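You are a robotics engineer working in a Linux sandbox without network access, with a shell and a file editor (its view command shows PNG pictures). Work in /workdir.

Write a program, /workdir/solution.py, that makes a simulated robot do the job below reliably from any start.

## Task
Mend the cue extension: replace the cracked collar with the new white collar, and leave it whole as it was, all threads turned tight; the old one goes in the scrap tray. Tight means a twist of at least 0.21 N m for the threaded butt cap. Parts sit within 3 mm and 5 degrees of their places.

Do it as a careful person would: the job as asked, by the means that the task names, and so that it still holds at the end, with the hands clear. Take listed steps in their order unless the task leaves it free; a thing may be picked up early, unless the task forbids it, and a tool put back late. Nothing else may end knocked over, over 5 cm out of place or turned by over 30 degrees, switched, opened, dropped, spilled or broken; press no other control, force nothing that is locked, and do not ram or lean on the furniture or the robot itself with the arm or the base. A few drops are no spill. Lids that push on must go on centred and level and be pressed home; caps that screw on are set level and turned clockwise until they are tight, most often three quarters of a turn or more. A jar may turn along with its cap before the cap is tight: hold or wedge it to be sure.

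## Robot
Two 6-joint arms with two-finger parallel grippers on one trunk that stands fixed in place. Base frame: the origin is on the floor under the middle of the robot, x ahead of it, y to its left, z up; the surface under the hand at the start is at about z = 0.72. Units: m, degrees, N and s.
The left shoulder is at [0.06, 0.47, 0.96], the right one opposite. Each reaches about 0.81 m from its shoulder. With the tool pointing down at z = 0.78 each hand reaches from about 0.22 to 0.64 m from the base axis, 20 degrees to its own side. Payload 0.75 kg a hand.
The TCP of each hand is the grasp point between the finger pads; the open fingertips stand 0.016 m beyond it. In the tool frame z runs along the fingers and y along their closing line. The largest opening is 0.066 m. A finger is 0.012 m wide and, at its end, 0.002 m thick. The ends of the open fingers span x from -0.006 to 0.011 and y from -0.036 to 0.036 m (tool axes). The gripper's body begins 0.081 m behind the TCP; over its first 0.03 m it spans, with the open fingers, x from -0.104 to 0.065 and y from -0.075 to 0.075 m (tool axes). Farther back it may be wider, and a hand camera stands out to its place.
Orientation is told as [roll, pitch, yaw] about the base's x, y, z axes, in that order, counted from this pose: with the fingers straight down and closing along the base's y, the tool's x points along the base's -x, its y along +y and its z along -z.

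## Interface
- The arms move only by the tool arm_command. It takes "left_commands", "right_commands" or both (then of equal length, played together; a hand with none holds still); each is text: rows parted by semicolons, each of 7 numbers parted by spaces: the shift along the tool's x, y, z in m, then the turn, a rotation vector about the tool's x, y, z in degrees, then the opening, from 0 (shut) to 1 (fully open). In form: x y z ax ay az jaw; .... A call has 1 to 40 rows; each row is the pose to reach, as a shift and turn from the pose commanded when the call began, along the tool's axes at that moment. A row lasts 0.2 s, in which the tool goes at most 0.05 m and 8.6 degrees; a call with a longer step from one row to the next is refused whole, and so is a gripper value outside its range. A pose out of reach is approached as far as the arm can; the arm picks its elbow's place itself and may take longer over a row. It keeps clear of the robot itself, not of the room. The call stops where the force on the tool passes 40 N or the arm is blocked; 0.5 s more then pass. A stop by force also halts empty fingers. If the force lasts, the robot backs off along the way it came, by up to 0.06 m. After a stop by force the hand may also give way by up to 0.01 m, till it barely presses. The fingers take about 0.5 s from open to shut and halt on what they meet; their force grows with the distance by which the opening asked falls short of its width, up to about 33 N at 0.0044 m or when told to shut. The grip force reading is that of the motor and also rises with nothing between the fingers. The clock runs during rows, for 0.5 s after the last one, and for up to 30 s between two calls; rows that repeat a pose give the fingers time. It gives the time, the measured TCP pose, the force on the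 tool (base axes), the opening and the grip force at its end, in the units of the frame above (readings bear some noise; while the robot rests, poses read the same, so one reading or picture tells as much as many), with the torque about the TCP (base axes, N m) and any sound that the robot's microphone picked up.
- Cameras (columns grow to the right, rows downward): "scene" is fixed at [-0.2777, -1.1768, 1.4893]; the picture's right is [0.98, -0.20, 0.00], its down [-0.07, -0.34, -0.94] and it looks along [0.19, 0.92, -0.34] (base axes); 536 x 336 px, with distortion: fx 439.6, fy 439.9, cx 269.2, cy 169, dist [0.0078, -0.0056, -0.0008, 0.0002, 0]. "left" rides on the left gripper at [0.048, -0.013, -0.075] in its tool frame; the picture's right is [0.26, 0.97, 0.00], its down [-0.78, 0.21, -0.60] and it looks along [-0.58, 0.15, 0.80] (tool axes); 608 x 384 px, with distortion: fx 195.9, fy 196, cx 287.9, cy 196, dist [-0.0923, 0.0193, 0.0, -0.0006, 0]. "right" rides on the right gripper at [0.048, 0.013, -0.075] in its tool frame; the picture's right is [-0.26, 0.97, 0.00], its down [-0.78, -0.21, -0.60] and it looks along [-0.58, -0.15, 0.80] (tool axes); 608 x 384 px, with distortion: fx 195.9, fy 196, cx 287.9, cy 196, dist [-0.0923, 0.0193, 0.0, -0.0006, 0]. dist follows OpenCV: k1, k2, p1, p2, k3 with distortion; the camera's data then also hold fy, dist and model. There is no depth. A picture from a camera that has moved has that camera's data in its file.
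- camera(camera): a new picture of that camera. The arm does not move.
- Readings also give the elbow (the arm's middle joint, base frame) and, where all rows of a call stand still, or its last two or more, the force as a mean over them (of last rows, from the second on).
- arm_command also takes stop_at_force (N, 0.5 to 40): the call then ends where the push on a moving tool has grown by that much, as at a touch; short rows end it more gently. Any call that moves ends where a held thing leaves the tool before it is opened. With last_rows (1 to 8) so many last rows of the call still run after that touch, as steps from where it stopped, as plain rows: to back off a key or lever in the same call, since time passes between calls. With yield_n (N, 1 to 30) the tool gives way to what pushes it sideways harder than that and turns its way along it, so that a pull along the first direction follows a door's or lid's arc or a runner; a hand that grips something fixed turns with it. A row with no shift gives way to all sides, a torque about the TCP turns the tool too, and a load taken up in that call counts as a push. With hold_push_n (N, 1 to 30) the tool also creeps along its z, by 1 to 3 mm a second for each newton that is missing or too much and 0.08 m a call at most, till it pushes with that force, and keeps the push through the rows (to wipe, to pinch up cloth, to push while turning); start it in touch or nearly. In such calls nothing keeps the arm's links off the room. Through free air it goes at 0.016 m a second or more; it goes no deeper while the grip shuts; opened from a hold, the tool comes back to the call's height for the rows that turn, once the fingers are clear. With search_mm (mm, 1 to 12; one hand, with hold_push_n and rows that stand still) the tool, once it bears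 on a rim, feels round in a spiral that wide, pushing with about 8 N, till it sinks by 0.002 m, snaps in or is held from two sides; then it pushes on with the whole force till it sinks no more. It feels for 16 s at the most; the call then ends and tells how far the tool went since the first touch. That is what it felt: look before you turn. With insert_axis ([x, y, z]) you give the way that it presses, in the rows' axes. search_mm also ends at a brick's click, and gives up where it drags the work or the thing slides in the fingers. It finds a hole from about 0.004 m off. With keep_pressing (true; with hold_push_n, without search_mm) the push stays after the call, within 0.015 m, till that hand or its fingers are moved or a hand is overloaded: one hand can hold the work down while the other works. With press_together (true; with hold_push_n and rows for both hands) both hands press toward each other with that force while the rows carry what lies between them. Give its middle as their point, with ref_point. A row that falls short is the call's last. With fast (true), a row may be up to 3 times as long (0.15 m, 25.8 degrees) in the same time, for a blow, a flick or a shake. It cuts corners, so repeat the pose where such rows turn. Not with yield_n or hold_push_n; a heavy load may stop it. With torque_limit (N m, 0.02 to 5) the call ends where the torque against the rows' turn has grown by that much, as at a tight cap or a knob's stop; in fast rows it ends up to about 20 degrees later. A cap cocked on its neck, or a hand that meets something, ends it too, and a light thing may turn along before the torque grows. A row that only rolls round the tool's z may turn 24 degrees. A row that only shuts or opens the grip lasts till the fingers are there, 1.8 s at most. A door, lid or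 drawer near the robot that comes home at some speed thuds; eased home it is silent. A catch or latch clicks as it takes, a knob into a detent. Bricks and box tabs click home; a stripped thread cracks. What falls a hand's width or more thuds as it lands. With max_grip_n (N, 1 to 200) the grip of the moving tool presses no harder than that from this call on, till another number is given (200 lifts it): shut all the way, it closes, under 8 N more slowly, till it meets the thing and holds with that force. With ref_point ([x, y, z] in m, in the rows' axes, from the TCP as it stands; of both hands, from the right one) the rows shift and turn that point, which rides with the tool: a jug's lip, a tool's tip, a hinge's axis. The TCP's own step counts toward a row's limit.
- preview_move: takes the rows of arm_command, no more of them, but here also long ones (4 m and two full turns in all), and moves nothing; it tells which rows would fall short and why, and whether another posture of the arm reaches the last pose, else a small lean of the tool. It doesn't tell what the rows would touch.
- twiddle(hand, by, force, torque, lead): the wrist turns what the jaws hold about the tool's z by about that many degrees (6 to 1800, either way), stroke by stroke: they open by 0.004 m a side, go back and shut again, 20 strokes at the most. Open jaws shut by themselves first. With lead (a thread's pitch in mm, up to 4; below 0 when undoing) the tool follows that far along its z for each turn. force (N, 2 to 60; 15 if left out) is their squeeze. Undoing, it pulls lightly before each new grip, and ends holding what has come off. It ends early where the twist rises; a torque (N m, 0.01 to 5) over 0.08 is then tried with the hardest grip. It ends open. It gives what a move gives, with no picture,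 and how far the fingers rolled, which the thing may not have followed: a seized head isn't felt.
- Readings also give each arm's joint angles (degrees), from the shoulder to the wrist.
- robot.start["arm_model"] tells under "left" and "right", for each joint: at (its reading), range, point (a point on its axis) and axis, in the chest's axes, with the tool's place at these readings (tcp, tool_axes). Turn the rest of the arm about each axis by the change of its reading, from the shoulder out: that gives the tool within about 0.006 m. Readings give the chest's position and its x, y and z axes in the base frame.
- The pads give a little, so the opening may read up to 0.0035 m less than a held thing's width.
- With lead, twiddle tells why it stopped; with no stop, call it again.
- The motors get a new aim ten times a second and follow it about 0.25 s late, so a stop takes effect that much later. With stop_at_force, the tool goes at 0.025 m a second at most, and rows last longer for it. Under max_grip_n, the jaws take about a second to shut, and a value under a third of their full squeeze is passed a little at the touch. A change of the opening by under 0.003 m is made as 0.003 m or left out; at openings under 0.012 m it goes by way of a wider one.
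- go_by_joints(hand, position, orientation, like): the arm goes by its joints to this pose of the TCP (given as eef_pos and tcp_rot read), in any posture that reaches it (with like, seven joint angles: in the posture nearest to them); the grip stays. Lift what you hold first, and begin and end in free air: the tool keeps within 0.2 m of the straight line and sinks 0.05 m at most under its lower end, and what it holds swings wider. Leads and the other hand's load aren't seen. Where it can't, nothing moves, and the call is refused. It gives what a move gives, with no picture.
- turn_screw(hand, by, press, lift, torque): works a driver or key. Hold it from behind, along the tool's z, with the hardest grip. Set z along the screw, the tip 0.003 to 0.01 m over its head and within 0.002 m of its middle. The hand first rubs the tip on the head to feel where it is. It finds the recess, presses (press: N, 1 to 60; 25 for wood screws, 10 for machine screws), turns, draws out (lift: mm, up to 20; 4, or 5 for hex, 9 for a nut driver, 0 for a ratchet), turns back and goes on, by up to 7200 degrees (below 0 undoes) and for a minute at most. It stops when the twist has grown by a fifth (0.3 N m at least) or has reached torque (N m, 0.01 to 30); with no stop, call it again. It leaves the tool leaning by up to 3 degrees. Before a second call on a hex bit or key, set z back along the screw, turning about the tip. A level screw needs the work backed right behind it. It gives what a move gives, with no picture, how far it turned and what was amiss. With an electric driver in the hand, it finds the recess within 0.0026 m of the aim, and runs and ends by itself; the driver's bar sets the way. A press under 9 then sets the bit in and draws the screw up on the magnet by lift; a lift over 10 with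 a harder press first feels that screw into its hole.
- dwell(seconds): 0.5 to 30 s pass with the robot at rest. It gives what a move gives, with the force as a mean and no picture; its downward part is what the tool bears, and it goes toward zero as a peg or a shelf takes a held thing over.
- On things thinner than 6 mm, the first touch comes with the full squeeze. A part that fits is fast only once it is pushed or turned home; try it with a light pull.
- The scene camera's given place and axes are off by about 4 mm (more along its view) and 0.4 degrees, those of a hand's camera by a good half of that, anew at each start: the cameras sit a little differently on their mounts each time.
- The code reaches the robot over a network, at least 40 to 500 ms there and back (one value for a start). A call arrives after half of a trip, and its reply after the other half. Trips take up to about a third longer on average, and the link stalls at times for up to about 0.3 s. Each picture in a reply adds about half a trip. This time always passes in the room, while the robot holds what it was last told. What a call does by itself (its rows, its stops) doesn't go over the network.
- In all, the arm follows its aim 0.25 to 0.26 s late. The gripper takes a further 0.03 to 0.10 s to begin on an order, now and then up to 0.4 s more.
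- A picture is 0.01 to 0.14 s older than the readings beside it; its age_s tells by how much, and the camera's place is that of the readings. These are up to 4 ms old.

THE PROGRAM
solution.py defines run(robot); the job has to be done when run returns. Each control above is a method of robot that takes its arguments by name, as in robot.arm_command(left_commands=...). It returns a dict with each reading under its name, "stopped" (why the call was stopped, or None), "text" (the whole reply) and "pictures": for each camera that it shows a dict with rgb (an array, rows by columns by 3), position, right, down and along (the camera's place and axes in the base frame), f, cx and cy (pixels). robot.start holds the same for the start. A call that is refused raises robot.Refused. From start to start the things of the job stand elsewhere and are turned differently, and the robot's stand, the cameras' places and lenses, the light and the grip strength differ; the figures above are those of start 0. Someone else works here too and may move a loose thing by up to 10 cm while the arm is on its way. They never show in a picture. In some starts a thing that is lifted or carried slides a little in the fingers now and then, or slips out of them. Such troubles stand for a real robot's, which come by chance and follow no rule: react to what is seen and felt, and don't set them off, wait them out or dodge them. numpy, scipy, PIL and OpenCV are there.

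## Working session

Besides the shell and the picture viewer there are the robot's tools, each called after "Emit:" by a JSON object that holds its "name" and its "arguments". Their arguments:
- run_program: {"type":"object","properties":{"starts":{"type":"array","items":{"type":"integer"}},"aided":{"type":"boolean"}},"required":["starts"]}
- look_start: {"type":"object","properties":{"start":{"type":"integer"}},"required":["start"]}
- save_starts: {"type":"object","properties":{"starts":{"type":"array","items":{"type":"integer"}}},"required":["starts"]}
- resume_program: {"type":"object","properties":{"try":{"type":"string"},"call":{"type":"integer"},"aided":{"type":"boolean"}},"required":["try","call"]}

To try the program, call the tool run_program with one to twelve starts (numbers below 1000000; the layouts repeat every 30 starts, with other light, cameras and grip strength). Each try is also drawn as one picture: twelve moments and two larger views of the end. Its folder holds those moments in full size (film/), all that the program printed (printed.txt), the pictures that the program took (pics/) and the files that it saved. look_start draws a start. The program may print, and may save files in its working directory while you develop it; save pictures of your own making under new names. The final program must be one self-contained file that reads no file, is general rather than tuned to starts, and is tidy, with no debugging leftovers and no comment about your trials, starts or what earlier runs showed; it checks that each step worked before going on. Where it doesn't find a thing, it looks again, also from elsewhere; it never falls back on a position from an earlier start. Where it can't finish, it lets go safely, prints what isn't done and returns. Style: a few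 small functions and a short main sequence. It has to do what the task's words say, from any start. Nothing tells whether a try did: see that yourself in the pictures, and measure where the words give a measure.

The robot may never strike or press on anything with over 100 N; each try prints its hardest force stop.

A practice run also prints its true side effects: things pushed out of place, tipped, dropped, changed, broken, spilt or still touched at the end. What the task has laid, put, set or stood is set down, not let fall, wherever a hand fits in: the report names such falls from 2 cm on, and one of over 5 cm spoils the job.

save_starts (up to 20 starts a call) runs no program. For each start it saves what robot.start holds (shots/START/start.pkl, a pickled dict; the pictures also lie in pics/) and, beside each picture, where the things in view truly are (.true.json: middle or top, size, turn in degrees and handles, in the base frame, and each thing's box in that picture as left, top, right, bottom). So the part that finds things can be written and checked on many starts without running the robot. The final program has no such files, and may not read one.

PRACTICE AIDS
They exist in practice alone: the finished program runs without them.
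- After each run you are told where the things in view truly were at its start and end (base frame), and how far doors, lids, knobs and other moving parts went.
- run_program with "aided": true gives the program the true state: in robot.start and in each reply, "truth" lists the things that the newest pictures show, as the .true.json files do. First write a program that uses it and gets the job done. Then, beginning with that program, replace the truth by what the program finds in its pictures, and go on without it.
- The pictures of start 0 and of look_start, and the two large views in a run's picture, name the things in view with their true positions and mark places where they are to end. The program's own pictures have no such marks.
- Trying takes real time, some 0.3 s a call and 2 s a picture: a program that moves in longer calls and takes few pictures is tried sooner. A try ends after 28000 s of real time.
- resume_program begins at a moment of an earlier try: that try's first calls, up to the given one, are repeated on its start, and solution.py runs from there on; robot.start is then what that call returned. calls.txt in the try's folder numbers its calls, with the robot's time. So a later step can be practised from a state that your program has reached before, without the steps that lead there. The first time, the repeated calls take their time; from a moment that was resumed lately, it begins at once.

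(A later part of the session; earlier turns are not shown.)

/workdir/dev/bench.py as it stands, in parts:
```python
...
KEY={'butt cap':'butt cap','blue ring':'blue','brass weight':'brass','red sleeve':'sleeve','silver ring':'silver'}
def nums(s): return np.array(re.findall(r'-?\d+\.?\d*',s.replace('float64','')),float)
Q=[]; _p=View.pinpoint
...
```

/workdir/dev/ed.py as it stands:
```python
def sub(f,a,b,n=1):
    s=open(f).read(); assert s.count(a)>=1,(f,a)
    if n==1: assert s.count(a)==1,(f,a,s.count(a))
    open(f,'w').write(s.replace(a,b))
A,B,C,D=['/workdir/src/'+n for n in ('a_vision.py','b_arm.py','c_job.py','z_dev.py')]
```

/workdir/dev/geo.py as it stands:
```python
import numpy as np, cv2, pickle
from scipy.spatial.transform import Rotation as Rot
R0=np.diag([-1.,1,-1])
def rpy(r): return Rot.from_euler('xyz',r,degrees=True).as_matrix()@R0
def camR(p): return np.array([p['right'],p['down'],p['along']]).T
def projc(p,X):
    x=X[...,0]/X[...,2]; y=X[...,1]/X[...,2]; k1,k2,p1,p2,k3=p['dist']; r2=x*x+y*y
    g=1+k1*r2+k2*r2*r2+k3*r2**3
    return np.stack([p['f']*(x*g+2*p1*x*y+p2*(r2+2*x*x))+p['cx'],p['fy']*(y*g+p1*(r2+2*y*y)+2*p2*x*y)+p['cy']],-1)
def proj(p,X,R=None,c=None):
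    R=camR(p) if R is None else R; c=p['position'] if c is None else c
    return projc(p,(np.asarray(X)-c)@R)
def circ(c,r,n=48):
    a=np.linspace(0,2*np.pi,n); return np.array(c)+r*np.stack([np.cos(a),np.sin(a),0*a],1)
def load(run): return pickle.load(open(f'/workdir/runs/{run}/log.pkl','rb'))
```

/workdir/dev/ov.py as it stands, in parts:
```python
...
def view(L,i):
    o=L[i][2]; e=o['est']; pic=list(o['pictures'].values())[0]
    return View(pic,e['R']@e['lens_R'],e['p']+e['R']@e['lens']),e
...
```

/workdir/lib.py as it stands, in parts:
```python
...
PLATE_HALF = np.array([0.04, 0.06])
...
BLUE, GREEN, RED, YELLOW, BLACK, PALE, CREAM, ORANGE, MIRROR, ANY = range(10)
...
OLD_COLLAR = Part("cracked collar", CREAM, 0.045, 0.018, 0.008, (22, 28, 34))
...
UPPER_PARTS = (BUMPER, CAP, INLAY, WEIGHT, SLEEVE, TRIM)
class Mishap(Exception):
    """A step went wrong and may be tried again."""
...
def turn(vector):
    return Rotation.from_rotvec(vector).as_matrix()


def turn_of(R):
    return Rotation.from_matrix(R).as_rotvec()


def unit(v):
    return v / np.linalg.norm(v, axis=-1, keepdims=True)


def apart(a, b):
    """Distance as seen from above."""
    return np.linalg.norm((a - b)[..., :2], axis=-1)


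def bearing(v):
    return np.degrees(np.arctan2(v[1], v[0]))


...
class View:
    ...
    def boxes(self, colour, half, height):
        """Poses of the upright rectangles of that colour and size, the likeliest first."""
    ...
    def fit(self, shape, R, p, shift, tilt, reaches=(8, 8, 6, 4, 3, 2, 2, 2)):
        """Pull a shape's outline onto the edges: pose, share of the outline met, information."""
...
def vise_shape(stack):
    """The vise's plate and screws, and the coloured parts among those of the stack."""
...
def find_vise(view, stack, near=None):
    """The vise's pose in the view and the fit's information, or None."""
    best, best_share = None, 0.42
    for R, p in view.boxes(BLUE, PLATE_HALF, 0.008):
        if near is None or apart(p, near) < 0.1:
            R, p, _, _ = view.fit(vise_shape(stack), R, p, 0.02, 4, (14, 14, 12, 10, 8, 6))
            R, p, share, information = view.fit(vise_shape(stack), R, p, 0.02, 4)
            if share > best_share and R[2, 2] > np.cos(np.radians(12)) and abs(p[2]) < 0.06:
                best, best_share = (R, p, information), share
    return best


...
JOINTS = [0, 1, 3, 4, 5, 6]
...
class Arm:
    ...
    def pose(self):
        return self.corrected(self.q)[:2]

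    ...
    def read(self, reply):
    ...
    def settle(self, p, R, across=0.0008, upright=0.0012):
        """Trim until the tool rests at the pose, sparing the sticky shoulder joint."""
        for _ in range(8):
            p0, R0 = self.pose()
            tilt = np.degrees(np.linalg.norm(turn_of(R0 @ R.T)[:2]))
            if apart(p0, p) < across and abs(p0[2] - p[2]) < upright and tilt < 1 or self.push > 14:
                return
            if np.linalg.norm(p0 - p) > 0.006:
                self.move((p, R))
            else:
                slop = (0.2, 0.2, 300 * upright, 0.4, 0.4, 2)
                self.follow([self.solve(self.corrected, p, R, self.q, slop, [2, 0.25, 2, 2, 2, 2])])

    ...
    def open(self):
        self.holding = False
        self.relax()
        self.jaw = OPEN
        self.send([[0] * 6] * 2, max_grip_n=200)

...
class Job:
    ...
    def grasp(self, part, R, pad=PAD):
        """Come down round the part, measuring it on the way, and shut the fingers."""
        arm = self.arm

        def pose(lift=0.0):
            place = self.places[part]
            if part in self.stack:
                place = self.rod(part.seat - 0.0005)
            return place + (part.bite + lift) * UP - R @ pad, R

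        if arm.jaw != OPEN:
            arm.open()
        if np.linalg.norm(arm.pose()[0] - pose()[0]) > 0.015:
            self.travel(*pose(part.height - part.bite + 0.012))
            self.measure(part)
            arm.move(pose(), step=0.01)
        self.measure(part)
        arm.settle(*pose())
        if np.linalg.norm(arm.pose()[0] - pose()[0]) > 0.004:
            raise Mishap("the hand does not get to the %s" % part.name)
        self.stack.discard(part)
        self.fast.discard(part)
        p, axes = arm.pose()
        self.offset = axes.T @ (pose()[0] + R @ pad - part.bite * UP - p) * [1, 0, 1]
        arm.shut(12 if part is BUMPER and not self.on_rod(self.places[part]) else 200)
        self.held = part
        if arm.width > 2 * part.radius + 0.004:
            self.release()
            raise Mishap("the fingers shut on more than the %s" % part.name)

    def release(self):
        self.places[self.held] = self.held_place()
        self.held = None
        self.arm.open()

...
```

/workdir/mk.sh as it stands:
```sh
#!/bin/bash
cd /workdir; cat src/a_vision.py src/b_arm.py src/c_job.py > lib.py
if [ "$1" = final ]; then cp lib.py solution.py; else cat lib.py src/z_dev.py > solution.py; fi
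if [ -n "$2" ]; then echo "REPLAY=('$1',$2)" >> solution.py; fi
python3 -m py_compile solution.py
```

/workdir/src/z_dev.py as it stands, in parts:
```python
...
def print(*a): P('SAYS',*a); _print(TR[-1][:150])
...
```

```bash
cd /workdir; awk '{n=substr($1,2)+0} n>=268 && n<=365' runs/016_start80/trace.txt | cut -c1-170; cat dev/show.py; cat dev/ov.py
```

```text
#268   press z 28.4 [2.65 2.18 6.63] F 16.8
#270 SCRAP cracked collar
#273  spot [ 484.26 -177.73   -7.88] 1.00 0.77  TRUE [ 463. -194.    4.] t0
#275  tray [ 476. -184.    0.] 0.0
#275 PUT_ON white collar
#277  spot [320.97 183.59   1.88] 0.92 0.91  TRUE [330. 180.   0.] t0
#278   FAR z 337.5 [-5.34  0.43  7.54] F 2.6
#278 calibrate left lean 22.0
#279   FAR z 238.0 [ -5.02   2.12 -11.98] F -4.1
#280 lens left True [ 49.18 -12.88 -77.14]
#281   jump [ 3.27  9.02 -1.4 ] [-1.42 -2.19  3.65]
#281   vise share 0.17
#283   jump [-1.89 -1.53 -0.78] [0.37 0.07 0.12]
#283   vise share 0.24
#285 SAYS Trying again: the vise is not in view
#285 PUT_ON white collar
#287   FAR z 177.2 [  1.93  -1.29 -17.78] F -0.6
#288  spot [321.13 182.64   2.19] 0.90 0.93  TRUE [330. 180.   0.] t0
#290 calibrate left lean 22.0
#291   FAR z 237.5 [  0.15  -2.43 -12.53] F -4.3
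#292 lens left True [ 49.14 -12.92 -77.14]
#293   vise share 0.16
#297   jump [ 2.63 -1.44  0.45] [ 0.09 -0.21 -0.21]
#300  spot [329.81 188.77  -6.61] 0.98 0.73  TRUE [330. 180.   0.] t0
#304  measure [326.08 189.81  -2.18] 0.97 0.86  TRUE [330. 180.   0.] t0
#306  measure [325.99 189.74  -2.47] 0.96 0.88  TRUE [330. 180.   0.] t0
#307   settle x1 [-0.34 -0.3  -0.21]
#308   shut 0.0299
#308  grasped [ 5.69  0.   26.62] q [ 46.  29. 117.   1.  27.  -1.]
#310  hold [ 5.62  0.07 26.27] lean 10.0 0.88 at [325.82 188.97  28.64]  TRUE [329. 179.  32.] t0
#310 park left lean 10.0
#313  hold [ 5.37  0.26 26.7 ] lean 10.0 0.84 at [389.54  96.47 172.91]  TRUE [388.  83. 176.] t0
#317   press z 29.3 [-1.33  2.31 -0.94] F 3.8
#318   press z 28.3 [-0.26  1.08  2.04] F 3.1
#319   press z 24.3 [0.59 0.12 2.07] F 6.9
#320   press z 24.3 [ 1.74 -1.18  6.11] F 9.9
#322 PUT_ON white collar
#325  spot [393.01  92.6   -7.14] 0.98 0.73  TRUE [389.  82.   0.] t0
#327   FAR z 180.4 [  0.25  -4.37 -14.63] F -1.5
#330  spot [386.94  89.91   3.11] 0.89 0.86  TRUE [389.  82.   0.] t0
#333  measure [387.25  89.44   0.06] 0.87 0.75  TRUE [389.  82.   0.] t0
#335  measure [387.92  89.86  -0.84] 0.84 0.77  TRUE [389.  82.   0.] t0
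#343   settle x8 [-0.67  0.63 -1.73]
#344   shut 0.0296
#344  grasped [ 6.64 -0.   24.83] q [61. 65. 43. -2. 53. -3.]
#345   FAR z 45.7 [-0.97 -2.77 -9.26] F -6.4
#346  hold [ 6.69  0.21 24.53] lean 16.0 0.80 at [385.83  87.16  20.24]  TRUE [387.  79.  21.] t1
#346 slide_on right lean 16.0
#349  hold [ 6.85  0.09 24.32] lean 16.0 0.77 at [422.95 -28.55 172.9 ]  TRUE [415. -41. 174.] t0
#352   settle x3 [ 0.14  0.06 -0.32]
#353  hold [ 6.83  0.19 24.34] lean 16.0 0.80 at [422.75 -26.79 163.64]  TRUE [416. -39. 165.] t0
#360   settle x7 [-0.22  0.01 -0.8 ]
#361   press z 176.0 [-0.51 -0.06  2.76] F 2.8
#362   press z 79.5 [0.18 0.4  0.76] F 6.1
#364 PUT_ON white collar
import sys; sys.path.insert(0,'/workdir/dev')
from ov import *
import pickle
cols=int(sys.argv[1]); ims=[]; C={}
for a in sys.argv[2:]:
    if 'start' in a: run=a; L=pickle.load(open('/workdir/runs/%s/log.pkl'%run,'rb')); continue
    im=list(L[int(a)][2]['pictures'].values())[0]['rgb']
    im=np.ascontiguousarray(im[::-1,::-1]); cv2.putText(im,run[-3:]+' #'+a,(5,18),0,.6,(255,255,0),2); ims.append(im)
save(ims,cols)
import sys; sys.path.insert(0,'/workdir'); sys.path.insert(0,'/workdir/dev')
from lib import *
from geo import load
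np.set_printoptions(precision=2,suppress=True,linewidth=200)
def view(L,i):
    o=L[i][2]; e=o['est']; pic=list(o['pictures'].values())[0]
    return View(pic,e['R']@e['lens_R'],e['p']+e['R']@e['lens']),e
def tile(v,part,R,p,label='',half=45,sc=5,gain=1.0,draw=True):
    c=v.project(p+R@UP*part.height/2).astype(int)
    im=np.pad(v.picture['rgb'],((half,half),(half,half),(0,0)))
    c=np.clip(c,0,[607,383])
    im=im[c[1]:c[1]+2*half,c[0]:c[0]+2*half]
    im=(255*(im/255.)**(1/gain)).astype('u1')
    im=cv2.resize(im,None,fx=sc,fy=sc,interpolation=cv2.INTER_CUBIC)
    if draw:
        X=part_shape(part)((v.eye-p)@R)[0]@R.T+p
        for u in (v.project(X)-c+half+.5)*sc: cv2.circle(im,tuple(int(round(k)) for k in u-.5),1,(255,0,0),-1)
    im=np.ascontiguousarray(im[::-1,::-1]); cv2.putText(im,label,(5,18),0,.55,(255,255,0),2)
    return im
def save(ims,cols):
    while len(ims)%cols: ims.append(ims[0]*0)
    cv2.imwrite('/tmp/m.png',np.vstack([np.hstack(ims[i:i+cols]) for i in range(0,len(ims),cols)])[...,::-1])
```

```bash
cd /workdir; cat > /tmp/q.py <<'E'
import sys; sys.path.insert(0,'/workdir/dev')
from ov import *
import pickle
run,side,lo,hi=sys.argv[1],sys.argv[2],int(sys.argv[3]),int(sys.argv[4])
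L=pickle.load(open('/workdir/runs/%s/log.pkl'%run,'rb'))
for i in range(lo,hi+1):
    n,k,o=L[i]
    rows=k.get(side+'_commands','').split(';')
    print(i,n,len(rows),np.array(rows[-1].split(),float)*([1e3]*3+[1]*4) if rows[0] else '','pos',np.array(o[side+'_eef_pos'])*1e3,'q',np.array(o[side+'_joint angles'])[JOINTS],'F',o[side+'_ft_force'],o[side+'_gripper_width'])
E
cp /tmp/q.py dev/q.py; python3 dev/q.py 016_start64 left 82 97; python3 dev/q.py 016_start80 right 52 67; python3 dev/show.py 3 016_start80 281 283 285 293 295 297
```

```text
82 arm_command 2 [0. 0. 0. 0. 0. 0. 0.] pos [417.3  56.1 867.2] q [  51.1   45.2   57.    -5.3   78.3 -159.7] F [5.2, -5.8, -0.8] 0.0303
83 arm_command 16 [   0.     0.     0.     0.     0.  -319.7    0. ] pos [416.8  55.7 868.3] q [ 51.2  44.8  57.4  -5.3  77.9 159.4] F [1.6, -1.6, 0.7] 0.0303
84 arm_command 4 [  1.97  -1.46 -15.1    0.39   0.94  -0.1    0.  ] pos [416.6  55.7 868.4] q [ 51.2  44.9  57.4  -5.3  78.  160. ] F [-1.3, 2.3, -12.3] 0.0303
85 arm_command 2 [ 0.31  1.15  8.9  -0.05 -0.07 -0.28  0.  ] pos [416.9  55.6 868.2] q [ 51.2  44.8  57.4  -5.4  77.9 160.3] F [12.1, -14.0, 0.1] 0.0303
86 arm_command 2 [0.  0.  0.  0.  0.  0.  0.8] pos [417.1  55.7 867.9] q [ 51.2  44.8  57.6  -5.5  77.7 160.4] F [11.2, -14.3, -1.9] 0.0533
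87 arm_command 17 [  0.     0.     0.     0.     0.   320.37   0.8 ] pos [416.9  55.  869.5] q [  51.2   44.7   57.4   -5.4   77.8 -159.3] F [7.7, -9.9, -1.9] 0.0533
52 arm_command 2 [0. 0. 0. 0. 0. 0. 0.] pos [412.8 -31.6 864.9] q [ 51.5  46.6  54.7  -0.8  75.9 159.4] F [0.7, 1.9, 1.0] 0.0309
53 arm_command 16 [   0.      0.      0.      0.      0.   -319.43    0.  ] pos [413.4 -32.2 865.8] q [  51.4   46.4   54.8   -0.9   75.9 -159.5] F [-8.7, -10.1, -0.1] 0.0309
54 arm_command 4 [  3.65  -1.01 -20.58   0.43   1.17   0.04   0.  ] pos [413.2 -32.2 866. ] q [  51.4   46.5   54.7   -0.9   76.1 -159.8] F [2.4, 4.5, -13.7] 0.0309
55 arm_command 2 [-0.55  0.05  8.82 -0.04 -0.11 -0.18  0.  ] pos [413.4 -32.1 865.9] q [  51.4   46.5   54.7   -0.9   76.  -159.8] F [7.9, 10.3, 0.0] 0.0309
56 arm_command 2 [0.  0.  0.  0.  0.  0.  0.8] pos [413.9 -31.5 868.3] q [  51.4   46.5   54.2   -1.    76.4 -159.8] F [-4.7, -5.5, -3.6] 0.0527
57 arm_command 16 [  0.     0.     0.     0.     0.   319.79   0.8 ] pos [413.6 -33.1 866.8] q [ 51.3  46.4  54.7  -0.9  76.2 159.2] F [1.1, 1.0, -3.3] 0.0527Traceback (most recent call last):
  File "/workdir/dev/q.py", line 9, in <module>
    print(i,n,len(rows),np.array(rows[-1].split(),float)*([1e3]*3+[1]*4) if rows[0] else '','pos',np.array(o[side+'_eef_pos'])*1e3,'q',np.array(o[side+'_joint angles'])[JOINTS],'F',o[side+'_ft_force'],o[side+'_gripper_width'])
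                                                                                                           ~^^^^^^^^^^^^^^^^^
KeyError: 'left_eef_pos'
Traceback (most recent call last):
  File "/workdir/dev/q.py", line 9, in <module>
    print(i,n,len(rows),np.array(rows[-1].split(),float)*([1e3]*3+[1]*4) if rows[0] else '','pos',np.array(o[side+'_eef_pos'])*1e3,'q',np.array(o[side+'_joint angles'])[JOINTS],'F',o[side+'_ft_force'],o[side+'_gripper_width'])
                                                                                                           ~^^^^^^^^^^^^^^^^^
KeyError: 'right_eef_pos'
```

View /tmp/m.png

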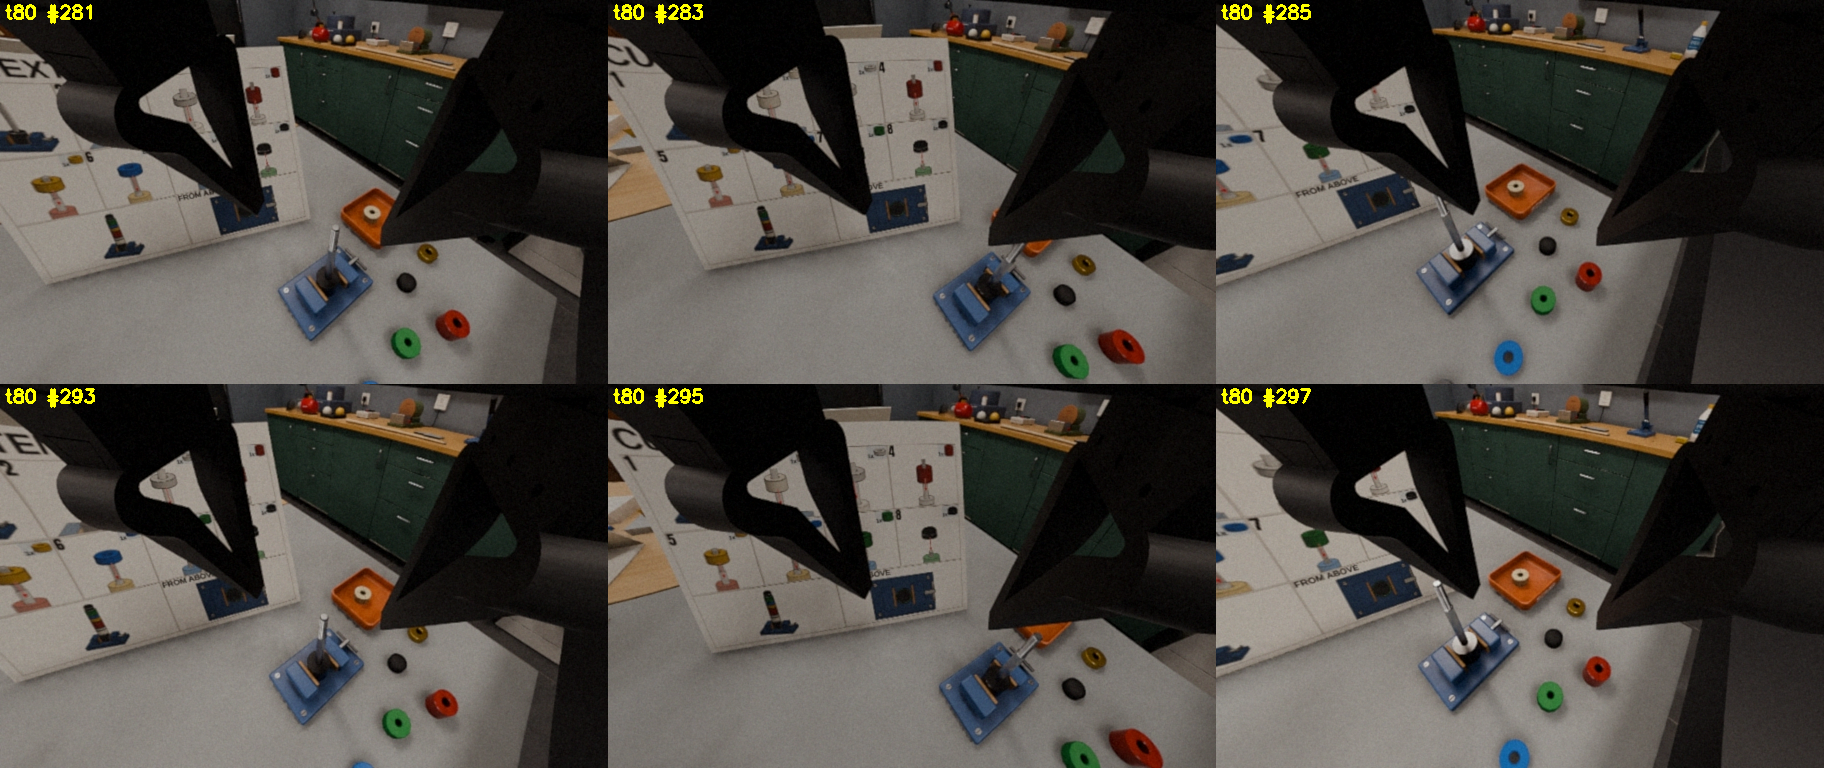

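```bash
cd /workdir; sed -i "s/^    n,k,o=L\[i\]/    n,k,o=L[i]\n    if n=='camera': print(i,'camera'); continue/" dev/q.py; python3 dev/q.py 016_start64 left 88 97; python3 dev/q.py 016_start80 right 58 67; python3 dev/q.py 016_start80 left 284 285
cat > /tmp/v.py <<'E'
import sys; sys.path.insert(0,'/workdir/dev')
from ov import *
import pickle
L=pickle.load(open('/workdir/runs/016_start80/log.pkl','rb'))
for i in (281,283,285,293,295,297):
    v,e=view(L,i)
    for R,p in v.boxes(BLUE,PLATE_HALF,.008):
        R1,p1,s1,_=v.fit(vise_shape(set()),R,p,.02,4,(14,14,12,10,8,6)); R2,p2,s2,_=v.fit(vise_shape(set()),R1,p1,.02,4)
        print(i,p*1e3,round(bearing(R[:,0])),'->',p1*1e3,'%.2f'%s1,p2*1e3,np.degrees(turn_of(R2)),'%.2f'%s2)
E
python3 /tmp/v.py; grep vise runs/016_start80/trace.txt | head -3
```

```text
88 camera
89 arm_command 2 [-2.57 -0.4  14.58  0.24 -1.49  0.12  0.8 ] pos [416.3  55.5 867.5] q [  51.2   44.8   57.6   -5.4   77.7 -159.7] F [-5.5, 6.2, 1.1] 0.0533
90 arm_command 2 [ 0.88 -1.39 -0.33 -0.17 -0.13 -0.69  0.8 ] pos [415.8  55.2 867.3] q [  51.1   44.8   57.6   -4.9   77.7 -159.7] F [-5.3, 5.9, 0.7] 0.0533
91 arm_command 2 [ 1.41 -2.67 -0.48  0.44  0.11 -0.17  0.8 ] pos [416.7  57.1 867.1] q [  51.    44.9   57.4   -5.3   78.2 -159.7] F [-10.2, 11.4, -1.0] 0.0533
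92 arm_command 2 [ 1.08  0.93 -0.68 -0.38  0.11 -0.27  0.8 ] pos [418.1  57.3 867.3] q [  50.9   45.    57.4   -5.2   78.1 -159.7] F [-7.7, 8.5, 0.8] 0.0533
93 arm_command 2 [ 0.06  2.04 -0.85 -0.05  0.08  0.06  0.8 ] pos [419.4  55.8 868.5] q [  50.9   45.2   56.7   -5.2   78.2 -159.6] F [-9.2, 12.7, -0.3] 0.0533
94 arm_command 2 [-4.12 -0.07  3.28  0.29 -0.88  0.07  0.8 ] pos [417.6  58.3 865.8] q [  50.9   45.5   56.7   -5.2   79.  -159.2] F [-8.5, 9.9, -0.2] 0.0533
95 arm_command 2 [  5.81   1.95 -15.62  -0.82   2.11   0.28   0.8 ] pos [419.6  54.1 870.9] q [  50.9   45.5   55.7   -5.    79.  -159.5] F [-3.5, 4.8, -3.7] 0.0533
96 arm_command 2 [-5.1  -1.2   5.72  0.56 -0.94 -0.06  0.8 ] pos [416.6  56.6 864. ] q [  51.1   45.4   57.1   -5.2   78.2 -159.2] F [10.6, -13.2, -0.9] 0.0533
97 arm_command 3 [  2.36  -4.22 -49.51  -0.04   0.38  -0.68   0.8 ] pos [415.9  57.4 907. ] q [  51.1   43.6   52.2   -5.2   85.3 -159.3] F [1.6, -1.7, -5.2] 0.0533
58 camera
59 arm_command 2 [ 0.64 -1.81  0.47 -0.25 -0.12 -0.1   0.8 ] pos [413.8 -33.1 867.1] q [ 51.3  46.4  54.6  -0.9  76.2 159.3] F [-0.1, 0.2, -3.0] 0.0527
60 arm_command 2 [ 0.61 -1.55  0.56 -0.17 -0.06 -0.17  0.8 ] pos [413.7 -32.4 867.7] q [ 51.4  46.4  54.5  -1.   76.3 159.4] F [-4.1, -4.3, -3.5] 0.0527
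61 arm_command 2 [-1.35 -1.78  2.77  0.06 -0.39 -0.12  0.8 ] pos [414.  -31.1 867.8] q [ 51.5  46.4  54.5  -1.2  76.1 159.6] F [2.0, 1.2, 0.1] 0.0527
62 arm_command 2 [-1.33 -1.11  1.18  0.19 -0.37 -0.05  0.8 ] pos [411.7 -31.2 866.5] q [ 51.7  46.4  54.7  -1.2  76.1 159.8] F [7.9, 8.7, 0.4] 0.0527
63 arm_command 2 [ 1.91  2.23 -2.84 -0.03  0.53  0.13  0.8 ] pos [412.9 -30.1 871.1] q [ 51.7  46.3  54.   -1.2  76.6 159.8] F [-8.0, -9.9, -1.8] 0.0527
64 arm_command 2 [-6.43 -1.78 18.41  0.75 -1.69  0.01  0.8 ] pos [410.9 -32.4 860.1] q [ 51.7  46.8  55.3  -1.2  75.6 159.8] F [1.1, 2.3, 3.6] 0.0527
65 arm_command 2 [  5.64   3.77 -23.94  -0.71   2.12  -0.01   0.8 ] pos [415.6 -31.  872.8] q [ 51.3  46.7  53.   -0.9  77.4 159.3] F [-1.4, -2.0, -1.5] 0.0527
66 arm_command 2 [-3.38 -5.26  8.91  0.06 -0.68 -0.04  0.8 ] pos [411.7 -33.  861.3] q [ 51.6  46.7  55.   -1.2  75.9 159.6] F [10.3, 12.3, -0.4] 0.0527
67 arm_command 3 [  2.63   2.31 -54.44  -0.16   0.36   0.16   0.8 ] pos [407.9 -35.  908.9] q [ 51.8  44.1  50.7  -1.2  83.3 159.6] F [2.5, 3.0, -5.7] 0.0527
284 arm_command 7 [  20.24 -162.83   18.31    2.68   -0.13   15.58    1.  ] pos [306.4 -42.5 935.8] q [63.8 40.8 52.1  1.6 79.1 -2. ] F [-6.9, 12.8, -1.5] 0.066
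285 camera
281 [420. -28.   0.] 0 -> [422.27 -26.62  -0.09] 0.82 [422.39 -26.66   0.49] [0.06 0.59 2.96] 0.79
281 [628.  20.   0.] -18 -> [631.59  16.     1.62] 0.39 [635.33  15.43  -0.42] [ -1.34 -15.23 -15.33] 0.44
281 [420.  12.   0.] 0 -> [420.94  12.97  -1.73] 0.21 [420.06  15.53   1.92] [-0.27 -0.07  3.02] 0.16
283 [424. -24.   0.] 0 -> [422.43 -27.22   0.05] 0.90 [422.42 -27.36   0.08] [-0.2   0.06  2.99] 0.88
283 [628.   8.   0.] -12 -> [633.75   3.47 -12.79] 0.38 [634.6    3.55 -13.11] [-14.14  -3.92 -24.55] 0.45
283 [420.  16.   0.] 0 -> [420.13  14.19   0.25] 0.24 [420.24  14.35   1.67] [0.53 0.04 2.96] 0.24
285 [644.  32.   0.] -78 -> [606.06  32.31  35.42] 0.16 [589.11  30.7   45.59] [  7.13  17.64 -85.87] 0.56
285 [412. -24.   0.] 0 -> [422.57 -23.19 -14.64] 0.61 [417.27 -23.62 -14.74] [ 0.81 19.55  4.35] 0.62
285 [684.  24.   0.] 0 -> [707.69  27.37 -13.7 ] 0.44 [708.45  26.8   -9.76] [11.26 17.66  4.35] 0.55
285 [668.  64.   0.] 60 -> [678.52  76.02  -8.4 ] 0.10 [678.19  78.37 -11.52] [-6.16 -0.59 66.33] 0.21
293 [420. -28.   0.] 0 -> [422.13 -27.03   0.61] 0.82 [422.31 -27.2    0.44] [0.59 0.35 3.1 ] 0.81
293 [420.  12.   0.] 0 -> [420.99  12.62  -3.95] 0.16 [420.22  14.47   1.23] [ 0.05 -0.59  3.03] 0.16
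293 [628.  20.   0.] -24 -> [635.15  18.08  -5.  ] 0.27 [644.65  17.83 -14.41] [ 10.93 -12.55  -7.3 ] 0.44
295 [424. -28.   0.] 0 -> [422.45 -27.29   0.08] 0.89 [422.42 -27.33   0.03] [-0.05  0.07  3.01] 0.89
295 [624.   4.   0.] -12 -> [621.68   6.95   5.27] 0.39 [623.68   7.62   0.  ] [  4.66  -1.86 -11.29] 0.49
295 [424.  12.   0.] 0 -> [420.41  11.83  -0.57] 0.28 [420.4   11.83  -0.22] [-0.81 -0.01  2.79] 0.28
297 [672.  28.   0.] -12 -> [662.14  24.36  -8.66] 0.26 [674.95  25.35 -19.09] [-9.43 -8.51  1.58] 0.39
297 [416. -28.   0.] 0 -> [422.71 -26.6   -5.73] 0.62 [422.4  -27.33   0.01] [-0.45  0.05  2.91] 0.71
297 [632.  28.   0.] -12 -> [660.56  26.67 -30.61] 0.38 [665.17  26.71 -31.9 ] [17.57  2.44  3.5 ] 0.47
297 [664.  68.   0.] 66 -> [672.61  75.72  -3.24] 0.10 [668.37  79.6   -3.7 ] [-3.85 -0.49 72.44] 0.20
#4 vise (array([405.05, -33.77,  -0.  ]), np.float64(-0.8305102132731559))
#8 vise (array([422.43, -27.33,   0.  ]), np.float64(3.0207680217489044))
#9   vise share 0.19
```

```bash
cd /workdir; awk '{n=substr($1,2)+0} n>=575 && n<=660' runs/016_start44/trace.txt | cut -c1-170; grep -h settle runs/01[346]*/trace.txt | awk '{print $3}' | sort | uniq -c; python3 dev/show.py 3 016_start44 593 595 $(awk '{n=substr($1,2)+0} n>595 && /spot|measure/ {print n}' runs/016_start44/trace.txt | head -4)
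```

```text
#576   settle x6 [ 0.21 -0.61 -0.87]
#577   shut 0.0295
#577  grasped [-0.71 -0.   19.12] q [ 46.  54.  40.  -1.  85. 159.]
#578   press z 142.5 [0.14 0.05 1.81] F 8.3
#580   STOP stopped in row 12 (left hand): the torque grew by the amount asked; the commanded pose is now the measured one []
#580   roll -160 q6 -38.1 T -0.33 True
#581   roll -39 q6 -38.0 T -0.15 False
#582   roll -39 q6 -38.0 T 0.03 False
#583   roll -39 q6 -38.0 T 0.17 False
#584   roll -39 q6 -38.0 T 0.29 False
#585   roll -39 q6 -38.1 T 0.50 False
#587  measure [466.68  63.49 121.73] 0.85 0.71  TRUE [465.  60. 125.] t0
#587 PUT_ON butt cap
#590  spot [466.16  63.8  123.38] 0.90 0.84  TRUE [465.  60. 125.] t0
#590 PUT_ON bumper
#592  spot [338.57  58.48  -3.19] 1.00 1.00  TRUE [338.  55.   0.] t0
#595 SAYS Trying again: the bumper is not where it was
#595 PUT_ON bumper
#598  spot [392.64 122.34  -3.88] 1.00 1.00  TRUE [390. 119.   0.] t0
#600  spot [392.62 121.57  -2.29] 1.00 1.00  TRUE [390. 119.   0.] t0
#603  measure [392.   123.49  -0.87] 1.00 1.00  TRUE [390. 119.   0.] t0
#605  measure [391.93 123.64  -0.53] 1.00 1.00  TRUE [390. 119.   0.] t0
#611   settle x6 [ 0.19 -0.51  0.5 ]
#612   shut 0.026
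#612  grasped [ 4.51  0.   19.42] q [ 51.  43.  90. -14.  44.  73.]
#614  hold [ 4.16 -0.09 22.34] lean 10.0 0.90 at [392.69 121.96  26.9 ]  TRUE [390. 117.  29.] t0
#614 slide_on left lean 10.0
#617  hold [ 3.61  0.13 23.51] lean 10.0 0.80 at [467.48  63.77 173.21]  TRUE [465.  61. 176.] t0
#624   settle x7 [ 0.05 -0.09  0.59]
#625  hold [ 4.8  -0.2  21.23] lean 10.0 0.85 at [464.64  64.43 166.6 ]  TRUE [464.  60. 168.] t0
#630   settle x5 [ 0.27 -0.01  0.19]
#631   press z 174.3 [ 1.37 -0.38  4.6 ] F 9.1
#632   press z 169.7 [ 0.42 -0.04  1.99] F 4.5
#634 PUT_ON bumper
#637  spot [465.33  64.12 148.99] 0.99 0.93  TRUE [465.  60. 149.] t0
#637 press_home left lean 10.0
#640   shut 0.0
#641   settle x1 [0.46 0.52 0.42]
#643   bear [467.75  61.51 186.81] [0.2, -1.0, -2.1]
#643   press z 186.8 [-0.81  0.28  0.7 ] F -2.1
#644   bear [467.86  61.19 185.08] [9.5, -9.2, 1.2]
#644   press z 185.1 [-0.7  -0.04  2.98] F 1.2
#645   bear [468.27  60.68 181.59] [15.8, -15.7, 3.5]
#645   press z 181.6 [-0.29 -0.55  3.49] F 3.5
#646   bear [467.33  61.74 180.72] [-7.4, 9.2, 10.1]
#647   HEARD snap
#647   bear [467.43  61.74 180.11] [9.4, -8.3, 7.2]
#650 PUT_ON bumper
#652  spot [466.01  64.16 146.37] 0.98 0.90  TRUE [465.  60. 147.] t0
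#652 SAYS The cue extension is mended.
     32 x0
     49 x1
     42 x2
     27 x3
     27 x4
     16 x5
     14 x6
     11 x7
     58 x8Traceback (most recent call last):
  File "/workdir/dev/show.py", line 7, in <module>
    im=list(L[int(a)][2]['pictures'].values())[0]['rgb']
       ~~~~~~~~~~~~~~~~~~~~~~~~~~~~~~~~~~~~~~~^^^
IndexError: list index out of range
```

```bash
cd /workdir; cat > /tmp/v.py <<'E'
import sys; sys.path.insert(0,'/workdir/dev')
from ov import *
import pickle,glob,re
def nums(s): return np.array(re.findall(r'-?\d+\.?\d*',s.replace('float64','')),float)
rng=np.random.default_rng(0); res=[]
for d in sorted(glob.glob('/workdir/runs/01[46]*')):
    L=pickle.load(open(d+'/log.pkl','rb')); T=open(d+'/trace.txt').read().split('\n')
    v=nums([l for l in T if ' vise (' in l][-1].split('vise')[1]); rod=v[:3]/1e3
    for l in T:
        if ' calibrate ' not in l: continue
        i0=int(l.split()[0][1:]); stack={OLD_COLLAR,*UPPER_PARTS} if i0<30 else set()
        for i in [i for i in range(i0,i0+10) if 'jump' in L[i][2] or (d.endswith('80') and i==285)][:3]:
            v,e=view(L,i); R0,e0=v.R,v.eye
            for t in range(3):
                w=rng.normal(0,1,3); W=turn(unit(w)*np.radians(rng.uniform(0,6) if t else 0)); v.R=W@R0; v.eye=e0+(rng.normal(0,.007,3) if t else 0)
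                bx=[b for b in v.boxes(BLUE,PLATE_HALF,.008) if apart(b[1],rod)<.06]
                row=[]
                for variant in (((.02,4,(14,14,12,10,8,6)),),((.02,.3,(14,14,12,10,8,6)),),((.02,.3,(10,10,8,8)),),((.02,1,(10,10,8,8)),),()):
                    best=(0,None)
                    for R,p in bx:
                        for a in variant: R,p,s,_=v.fit(vise_shape(stack),R,p,*a)
                        R,p,s,_=v.fit(vise_shape(stack),R,p,.02,4)
                        if s>best[0] and R[2,2]>np.cos(np.radians(12)): best=(s,np.linalg.norm(v.R.T@(p-v.eye)-R0.T@(rod-e0)),np.degrees(np.linalg.norm(turn_of(R0@v.R.T@R)[:2])))
                    row.append(best if best[1] is not None else (0,1,99))
                res.append(row)
                if not all(r[0]>.42 and r[1]<.003 and r[2]<1.5 for r in row[:2]): print(d[-3:],i,t,len(bx),' | '.join('%.2f %.1f %.1f'%(r[0],r[1]*1e3,r[2]) for r in row))
res=np.array(res); ok=(res[...,0]>.42)&(res[...,1]<.003)&(res[...,2]<1.5); print(len(res),ok.sum(0))
for c in ((0,1),(0,2),(0,3),(0,4),(1,2),(1,4),(0,2,4)):
    k=res[:,c,0].argmax(1); print(c,ok[:,c][np.arange(len(k)),k].sum())
E
python3 /tmp/v.py
```

```text
t34 264 0 2 0.70 1.1 2.3 | 0.70 0.9 1.8 | 0.70 0.9 1.8 | 0.72 0.9 1.8 | 0.70 0.9 1.8
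t34 264 1 2 0.72 0.9 1.8 | 0.72 0.8 1.4 | 0.72 0.7 1.3 | 0.72 0.7 1.3 | 0.72 0.7 1.3
t34 264 2 1 0.70 1.4 2.9 | 0.70 1.2 2.6 | 0.70 1.3 2.7 | 0.70 1.3 2.7 | 0.70 1.4 2.8
t83 281 0 2 0.74 22.4 2.9 | 0.74 23.2 2.7 | 0.74 23.1 2.7 | 0.72 22.8 2.9 | 0.72 22.7 2.9
t83 281 1 1 0.74 22.8 2.8 | 0.72 22.9 2.8 | 0.74 22.9 2.8 | 0.72 22.9 2.8 | 0.74 23.0 2.8
t83 281 2 1 0.74 22.8 2.8 | 0.74 22.9 2.8 | 0.74 22.8 2.8 | 0.72 22.9 2.8 | 0.74 23.1 2.8
t83 283 0 1 0.82 28.9 5.3 | 0.84 29.5 5.1 | 0.84 29.4 5.2 | 0.82 29.2 5.2 | 0.82 29.1 5.2
t83 283 1 1 0.82 29.0 5.3 | 0.84 29.1 5.3 | 0.84 29.0 5.3 | 0.82 29.0 5.3 | 0.82 28.7 5.3
t83 283 2 2 0.82 29.2 5.2 | 0.82 29.7 5.0 | 0.82 29.7 5.0 | 0.82 29.6 5.0 | 0.54 5.2 3.4
t83 293 0 2 0.79 8.6 1.6 | 0.79 8.5 1.6 | 0.79 8.6 1.6 | 0.79 8.5 1.6 | 0.79 8.5 1.7
t83 293 1 2 0.79 8.6 1.6 | 0.79 8.4 1.7 | 0.79 8.4 1.7 | 0.79 8.4 1.7 | 0.79 8.5 1.7
t83 293 2 2 0.79 8.7 1.6 | 0.78 8.8 1.8 | 0.78 8.9 1.8 | 0.79 8.7 1.7 | 0.80 8.9 1.8
t83 295 0 1 0.72 1.1 2.1 | 0.72 1.4 1.9 | 0.72 1.2 2.0 | 0.72 1.3 2.0 | 0.72 1.4 1.9
t83 295 1 1 0.72 1.1 2.1 | 0.72 1.2 2.0 | 0.72 1.2 2.0 | 0.72 1.2 2.0 | 0.72 1.6 1.9
t83 295 2 1 0.70 0.4 2.3 | 0.48 25.2 8.3 | 0.48 29.6 6.7 | 0.49 26.0 7.4 | 0.72 1.6 1.8
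t83 297 0 2 0.83 4.2 0.6 | 0.83 4.0 0.6 | 0.82 3.6 0.7 | 0.80 3.1 0.8 | 0.80 3.1 0.8
t83 297 1 2 0.83 3.0 0.8 | 0.85 4.3 0.5 | 0.85 4.2 0.5 | 0.85 4.2 0.5 | 0.83 3.7 0.6
t89 13 1 1 0.62 0.4 0.2 | 0.36 1.6 0.5 | 0.63 0.5 0.0 | 0.64 0.3 0.0 | 0.62 0.4 0.0
t80 285 0 1 0.00 1000.0 99.0 | 0.66 18.8 9.9 | 0.68 4.3 0.9 | 0.68 4.4 1.5 | 0.66 4.4 2.0
t80 285 1 1 0.00 1000.0 99.0 | 0.68 17.8 11.6 | 0.62 16.9 13.2 | 0.65 17.0 13.0 | 0.64 16.7 13.3
t80 285 2 1 0.00 1000.0 99.0 | 0.64 16.9 13.1 | 0.66 4.1 0.2 | 0.68 4.3 0.8 | 0.69 4.3 1.1
t80 297 2 1 0.70 0.2 0.6 | 0.56 18.8 3.3 | 0.70 0.3 0.8 | 0.70 0.3 1.0 | 0.71 0.2 0.8
150 [131 129 131 131 130]
(0, 1) 130
(0, 2) 130
(0, 3) 130
(0, 4) 131
(1, 2) 131
(1, 4) 131
(0, 2, 4) 130
```

```bash
cd /workdir; cp -r src /tmp/src_016; python3 - <<'E'
import sys; sys.path.insert(0,'dev')
from ed import *
sub(A,'''    best, best_share = None, 0.42
    for R, p in view.boxes(BLUE, PLATE_HALF, 0.008):
        if near is None or apart(p, near) < 0.1:
            R, p, _, _ = view.fit(vise_shape(stack), R, p, 0.02, 4, (14, 14, 12, 10, 8, 6))
            R, p, share, information = view.fit(vise_shape(stack), R, p, 0.02, 4)
            if share > best_share and R[2, 2] > np.cos(np.radians(12)) and abs(p[2]) < 0.06:
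                best, best_share = (R, p, information), share
    return best
''','''    best, best_score = None, 0.36
    for box in view.boxes(BLUE, PLATE_HALF, 0.008):
        for rough in ((4, (14, 14, 12, 10, 8, 6)), (0.3, (10, 10, 8, 8))):
            R, p, _, _ = view.fit(vise_shape(stack), *box, 0.02, *rough)
            R, p, share, information = view.fit(vise_shape(stack), R, p, 0.02, 4)
            score = share - 10 * (1 - R[2, 2])
            if score > best_score and abs(p[2]) < 0.06 and (near is None or apart(p, near) < 0.1):
                best, best_score = (R, p, information), score
    return best
''')
sub(B,'''        for _ in range(8):
            p0, R0 = self.pose()
            tilt = np.degrees(np.linalg.norm(turn_of(R0 @ R.T)[:2]))
            if apart(p0, p) < across and abs(p0[2] - p[2]) < upright and tilt < 1 or self.push > 14:
                return
''','''        for slack in np.linspace(1, 4, 12):
            p0, R0 = self.pose()
            tilt = np.degrees(np.linalg.norm(turn_of(R0 @ R.T)[:2]))
            miss = max(apart(p0, p) / across, (abs(p0[2] - p[2]) / upright) ** 2, tilt ** 2)
            if miss < slack or self.push > 14:
                return
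''')
sub(C,'''        if arm.width > 2 * part.radius + 0.004:
            self.release()
            raise Mishap("the fingers shut on more than the %s" % part.name)
''','''        if abs(arm.width - 2 * part.radius) > 0.005:
            self.release()
            raise Mishap("the fingers shut on something other than the %s" % part.name)
''')
E
grep -h "  shut" runs/01[346]*/trace.txt | awk '{print $3}' | sort -n | uniq -c | tr '\n' ';'; python3 - <<'E'
import sys; sys.path.insert(0,'/workdir/dev')
import os; os.system('cd /workdir; ./mk.sh')
from ov import *
import pickle,glob,re
def nums(s): return np.array(re.findall(r'-?\d+\.?\d*',s.replace('float64','')),float)
# false positives of find_vise in all early pictures
for d in sorted(glob.glob('/workdir/runs/01[46]*')):
    L=pickle.load(open(d+'/log.pkl','rb')); T=open(d+'/trace.txt').read().split('\n')
    rod=nums([l for l in T if ' vise (' in l][-1].split('vise')[1])[:3]/1e3; out=[]
    for i in range(1,20):
        if L[i][0]!='camera': continue
        v,e=view(L,i); S={OLD_COLLAR,*UPPER_PARTS}
        for box in v.boxes(BLUE,PLATE_HALF,.008):
            b=-9
            for rough in ((4, (14, 14, 12, 10, 8, 6)), (0.3, (10, 10, 8, 8))):
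                R,p,_,_=v.fit(vise_shape(S),*box,.02,*rough); R,p,s,_=v.fit(vise_shape(S),R,p,.02,4); 
                if s-10*(1-R[2,2])>b: b=s-10*(1-R[2,2]); good=apart(p,rod)<.025
            out.append((good,round(b,2)))
    print(d[-4:],'true',sorted(float(b) for g,b in out if g)[:5],'false',sorted(float(b) for g,b in out if not g)[-3:])
E
```

```text
      6 0.0;      2 0.0258;      1 0.0259;      1 0.026;      1 0.0261;      1 0.0264;      1 0.0265;      3 0.0266;      1 0.0267;      1 0.0268;      1 0.027;      1 0.0271;      1 0.0292;      4 0.0294;      4 0.0295;     30 0.0296;      7 0.0297;      9 0.0298;      9 0.0299;     13 0.03;      8 0.0301;      3 0.0302;      5 0.0303;     14 0.0304;      5 0.0306;     24 0.0307;     12 0.0308;      3 0.0309;      4 0.031;      1 0.0312;rt34 true [0.65, 0.72, 0.72, 0.74, 0.75] false [0.19, 0.19, 0.21]
rt50 true [0.67, 0.68, 0.68, 0.71, 0.71] false [0.17, 0.18, 0.27]
rt83 true [0.41, 0.64, 0.71, 0.74, 0.75] false [0.13, 0.14, 0.16]
rt89 true [0.6, 0.62, 0.63, 0.66, 0.69] false [0.15, 0.17, 0.19]
t113 true [0.71, 0.72, 0.74, 0.74, 0.75] false [0.11, 0.11, 0.16]
rt44 true [0.67, 0.72, 0.73, 0.73, 0.74] false [0.17, 0.18, 0.18]
rt64 true [0.66, 0.73, 0.73, 0.77, 0.77] false [0.16, 0.19, 0.21]
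rt80 true [0.68, 0.69, 0.69, 0.7, 0.72] false [0.18, 0.19, 0.27]
```

```bash
cd /workdir; python3 - <<'E'
import sys; sys.path.insert(0,'dev')
from ed import *
sub(C,'''            self.release()
            raise Mishap("the fingers shut on something other than the %s" % part.name)
''','''            self.release()
            if arm.width < 0.015:  # the bare rod, so it has to be sought elsewhere
                del self.places[part]
            raise Mishap("the fingers shut on something other than the %s" % part.name)
''')
sub(C,'''        if abs(arm.width - 2 * part.radius) > 0.005:
            self.release()
            if arm.width < 0.015:''','''        if abs((width := arm.width) - 2 * part.radius) > 0.005:
            self.release()
            if width < 0.015:''')
E
./mk.sh
```

```text
(no output)
```

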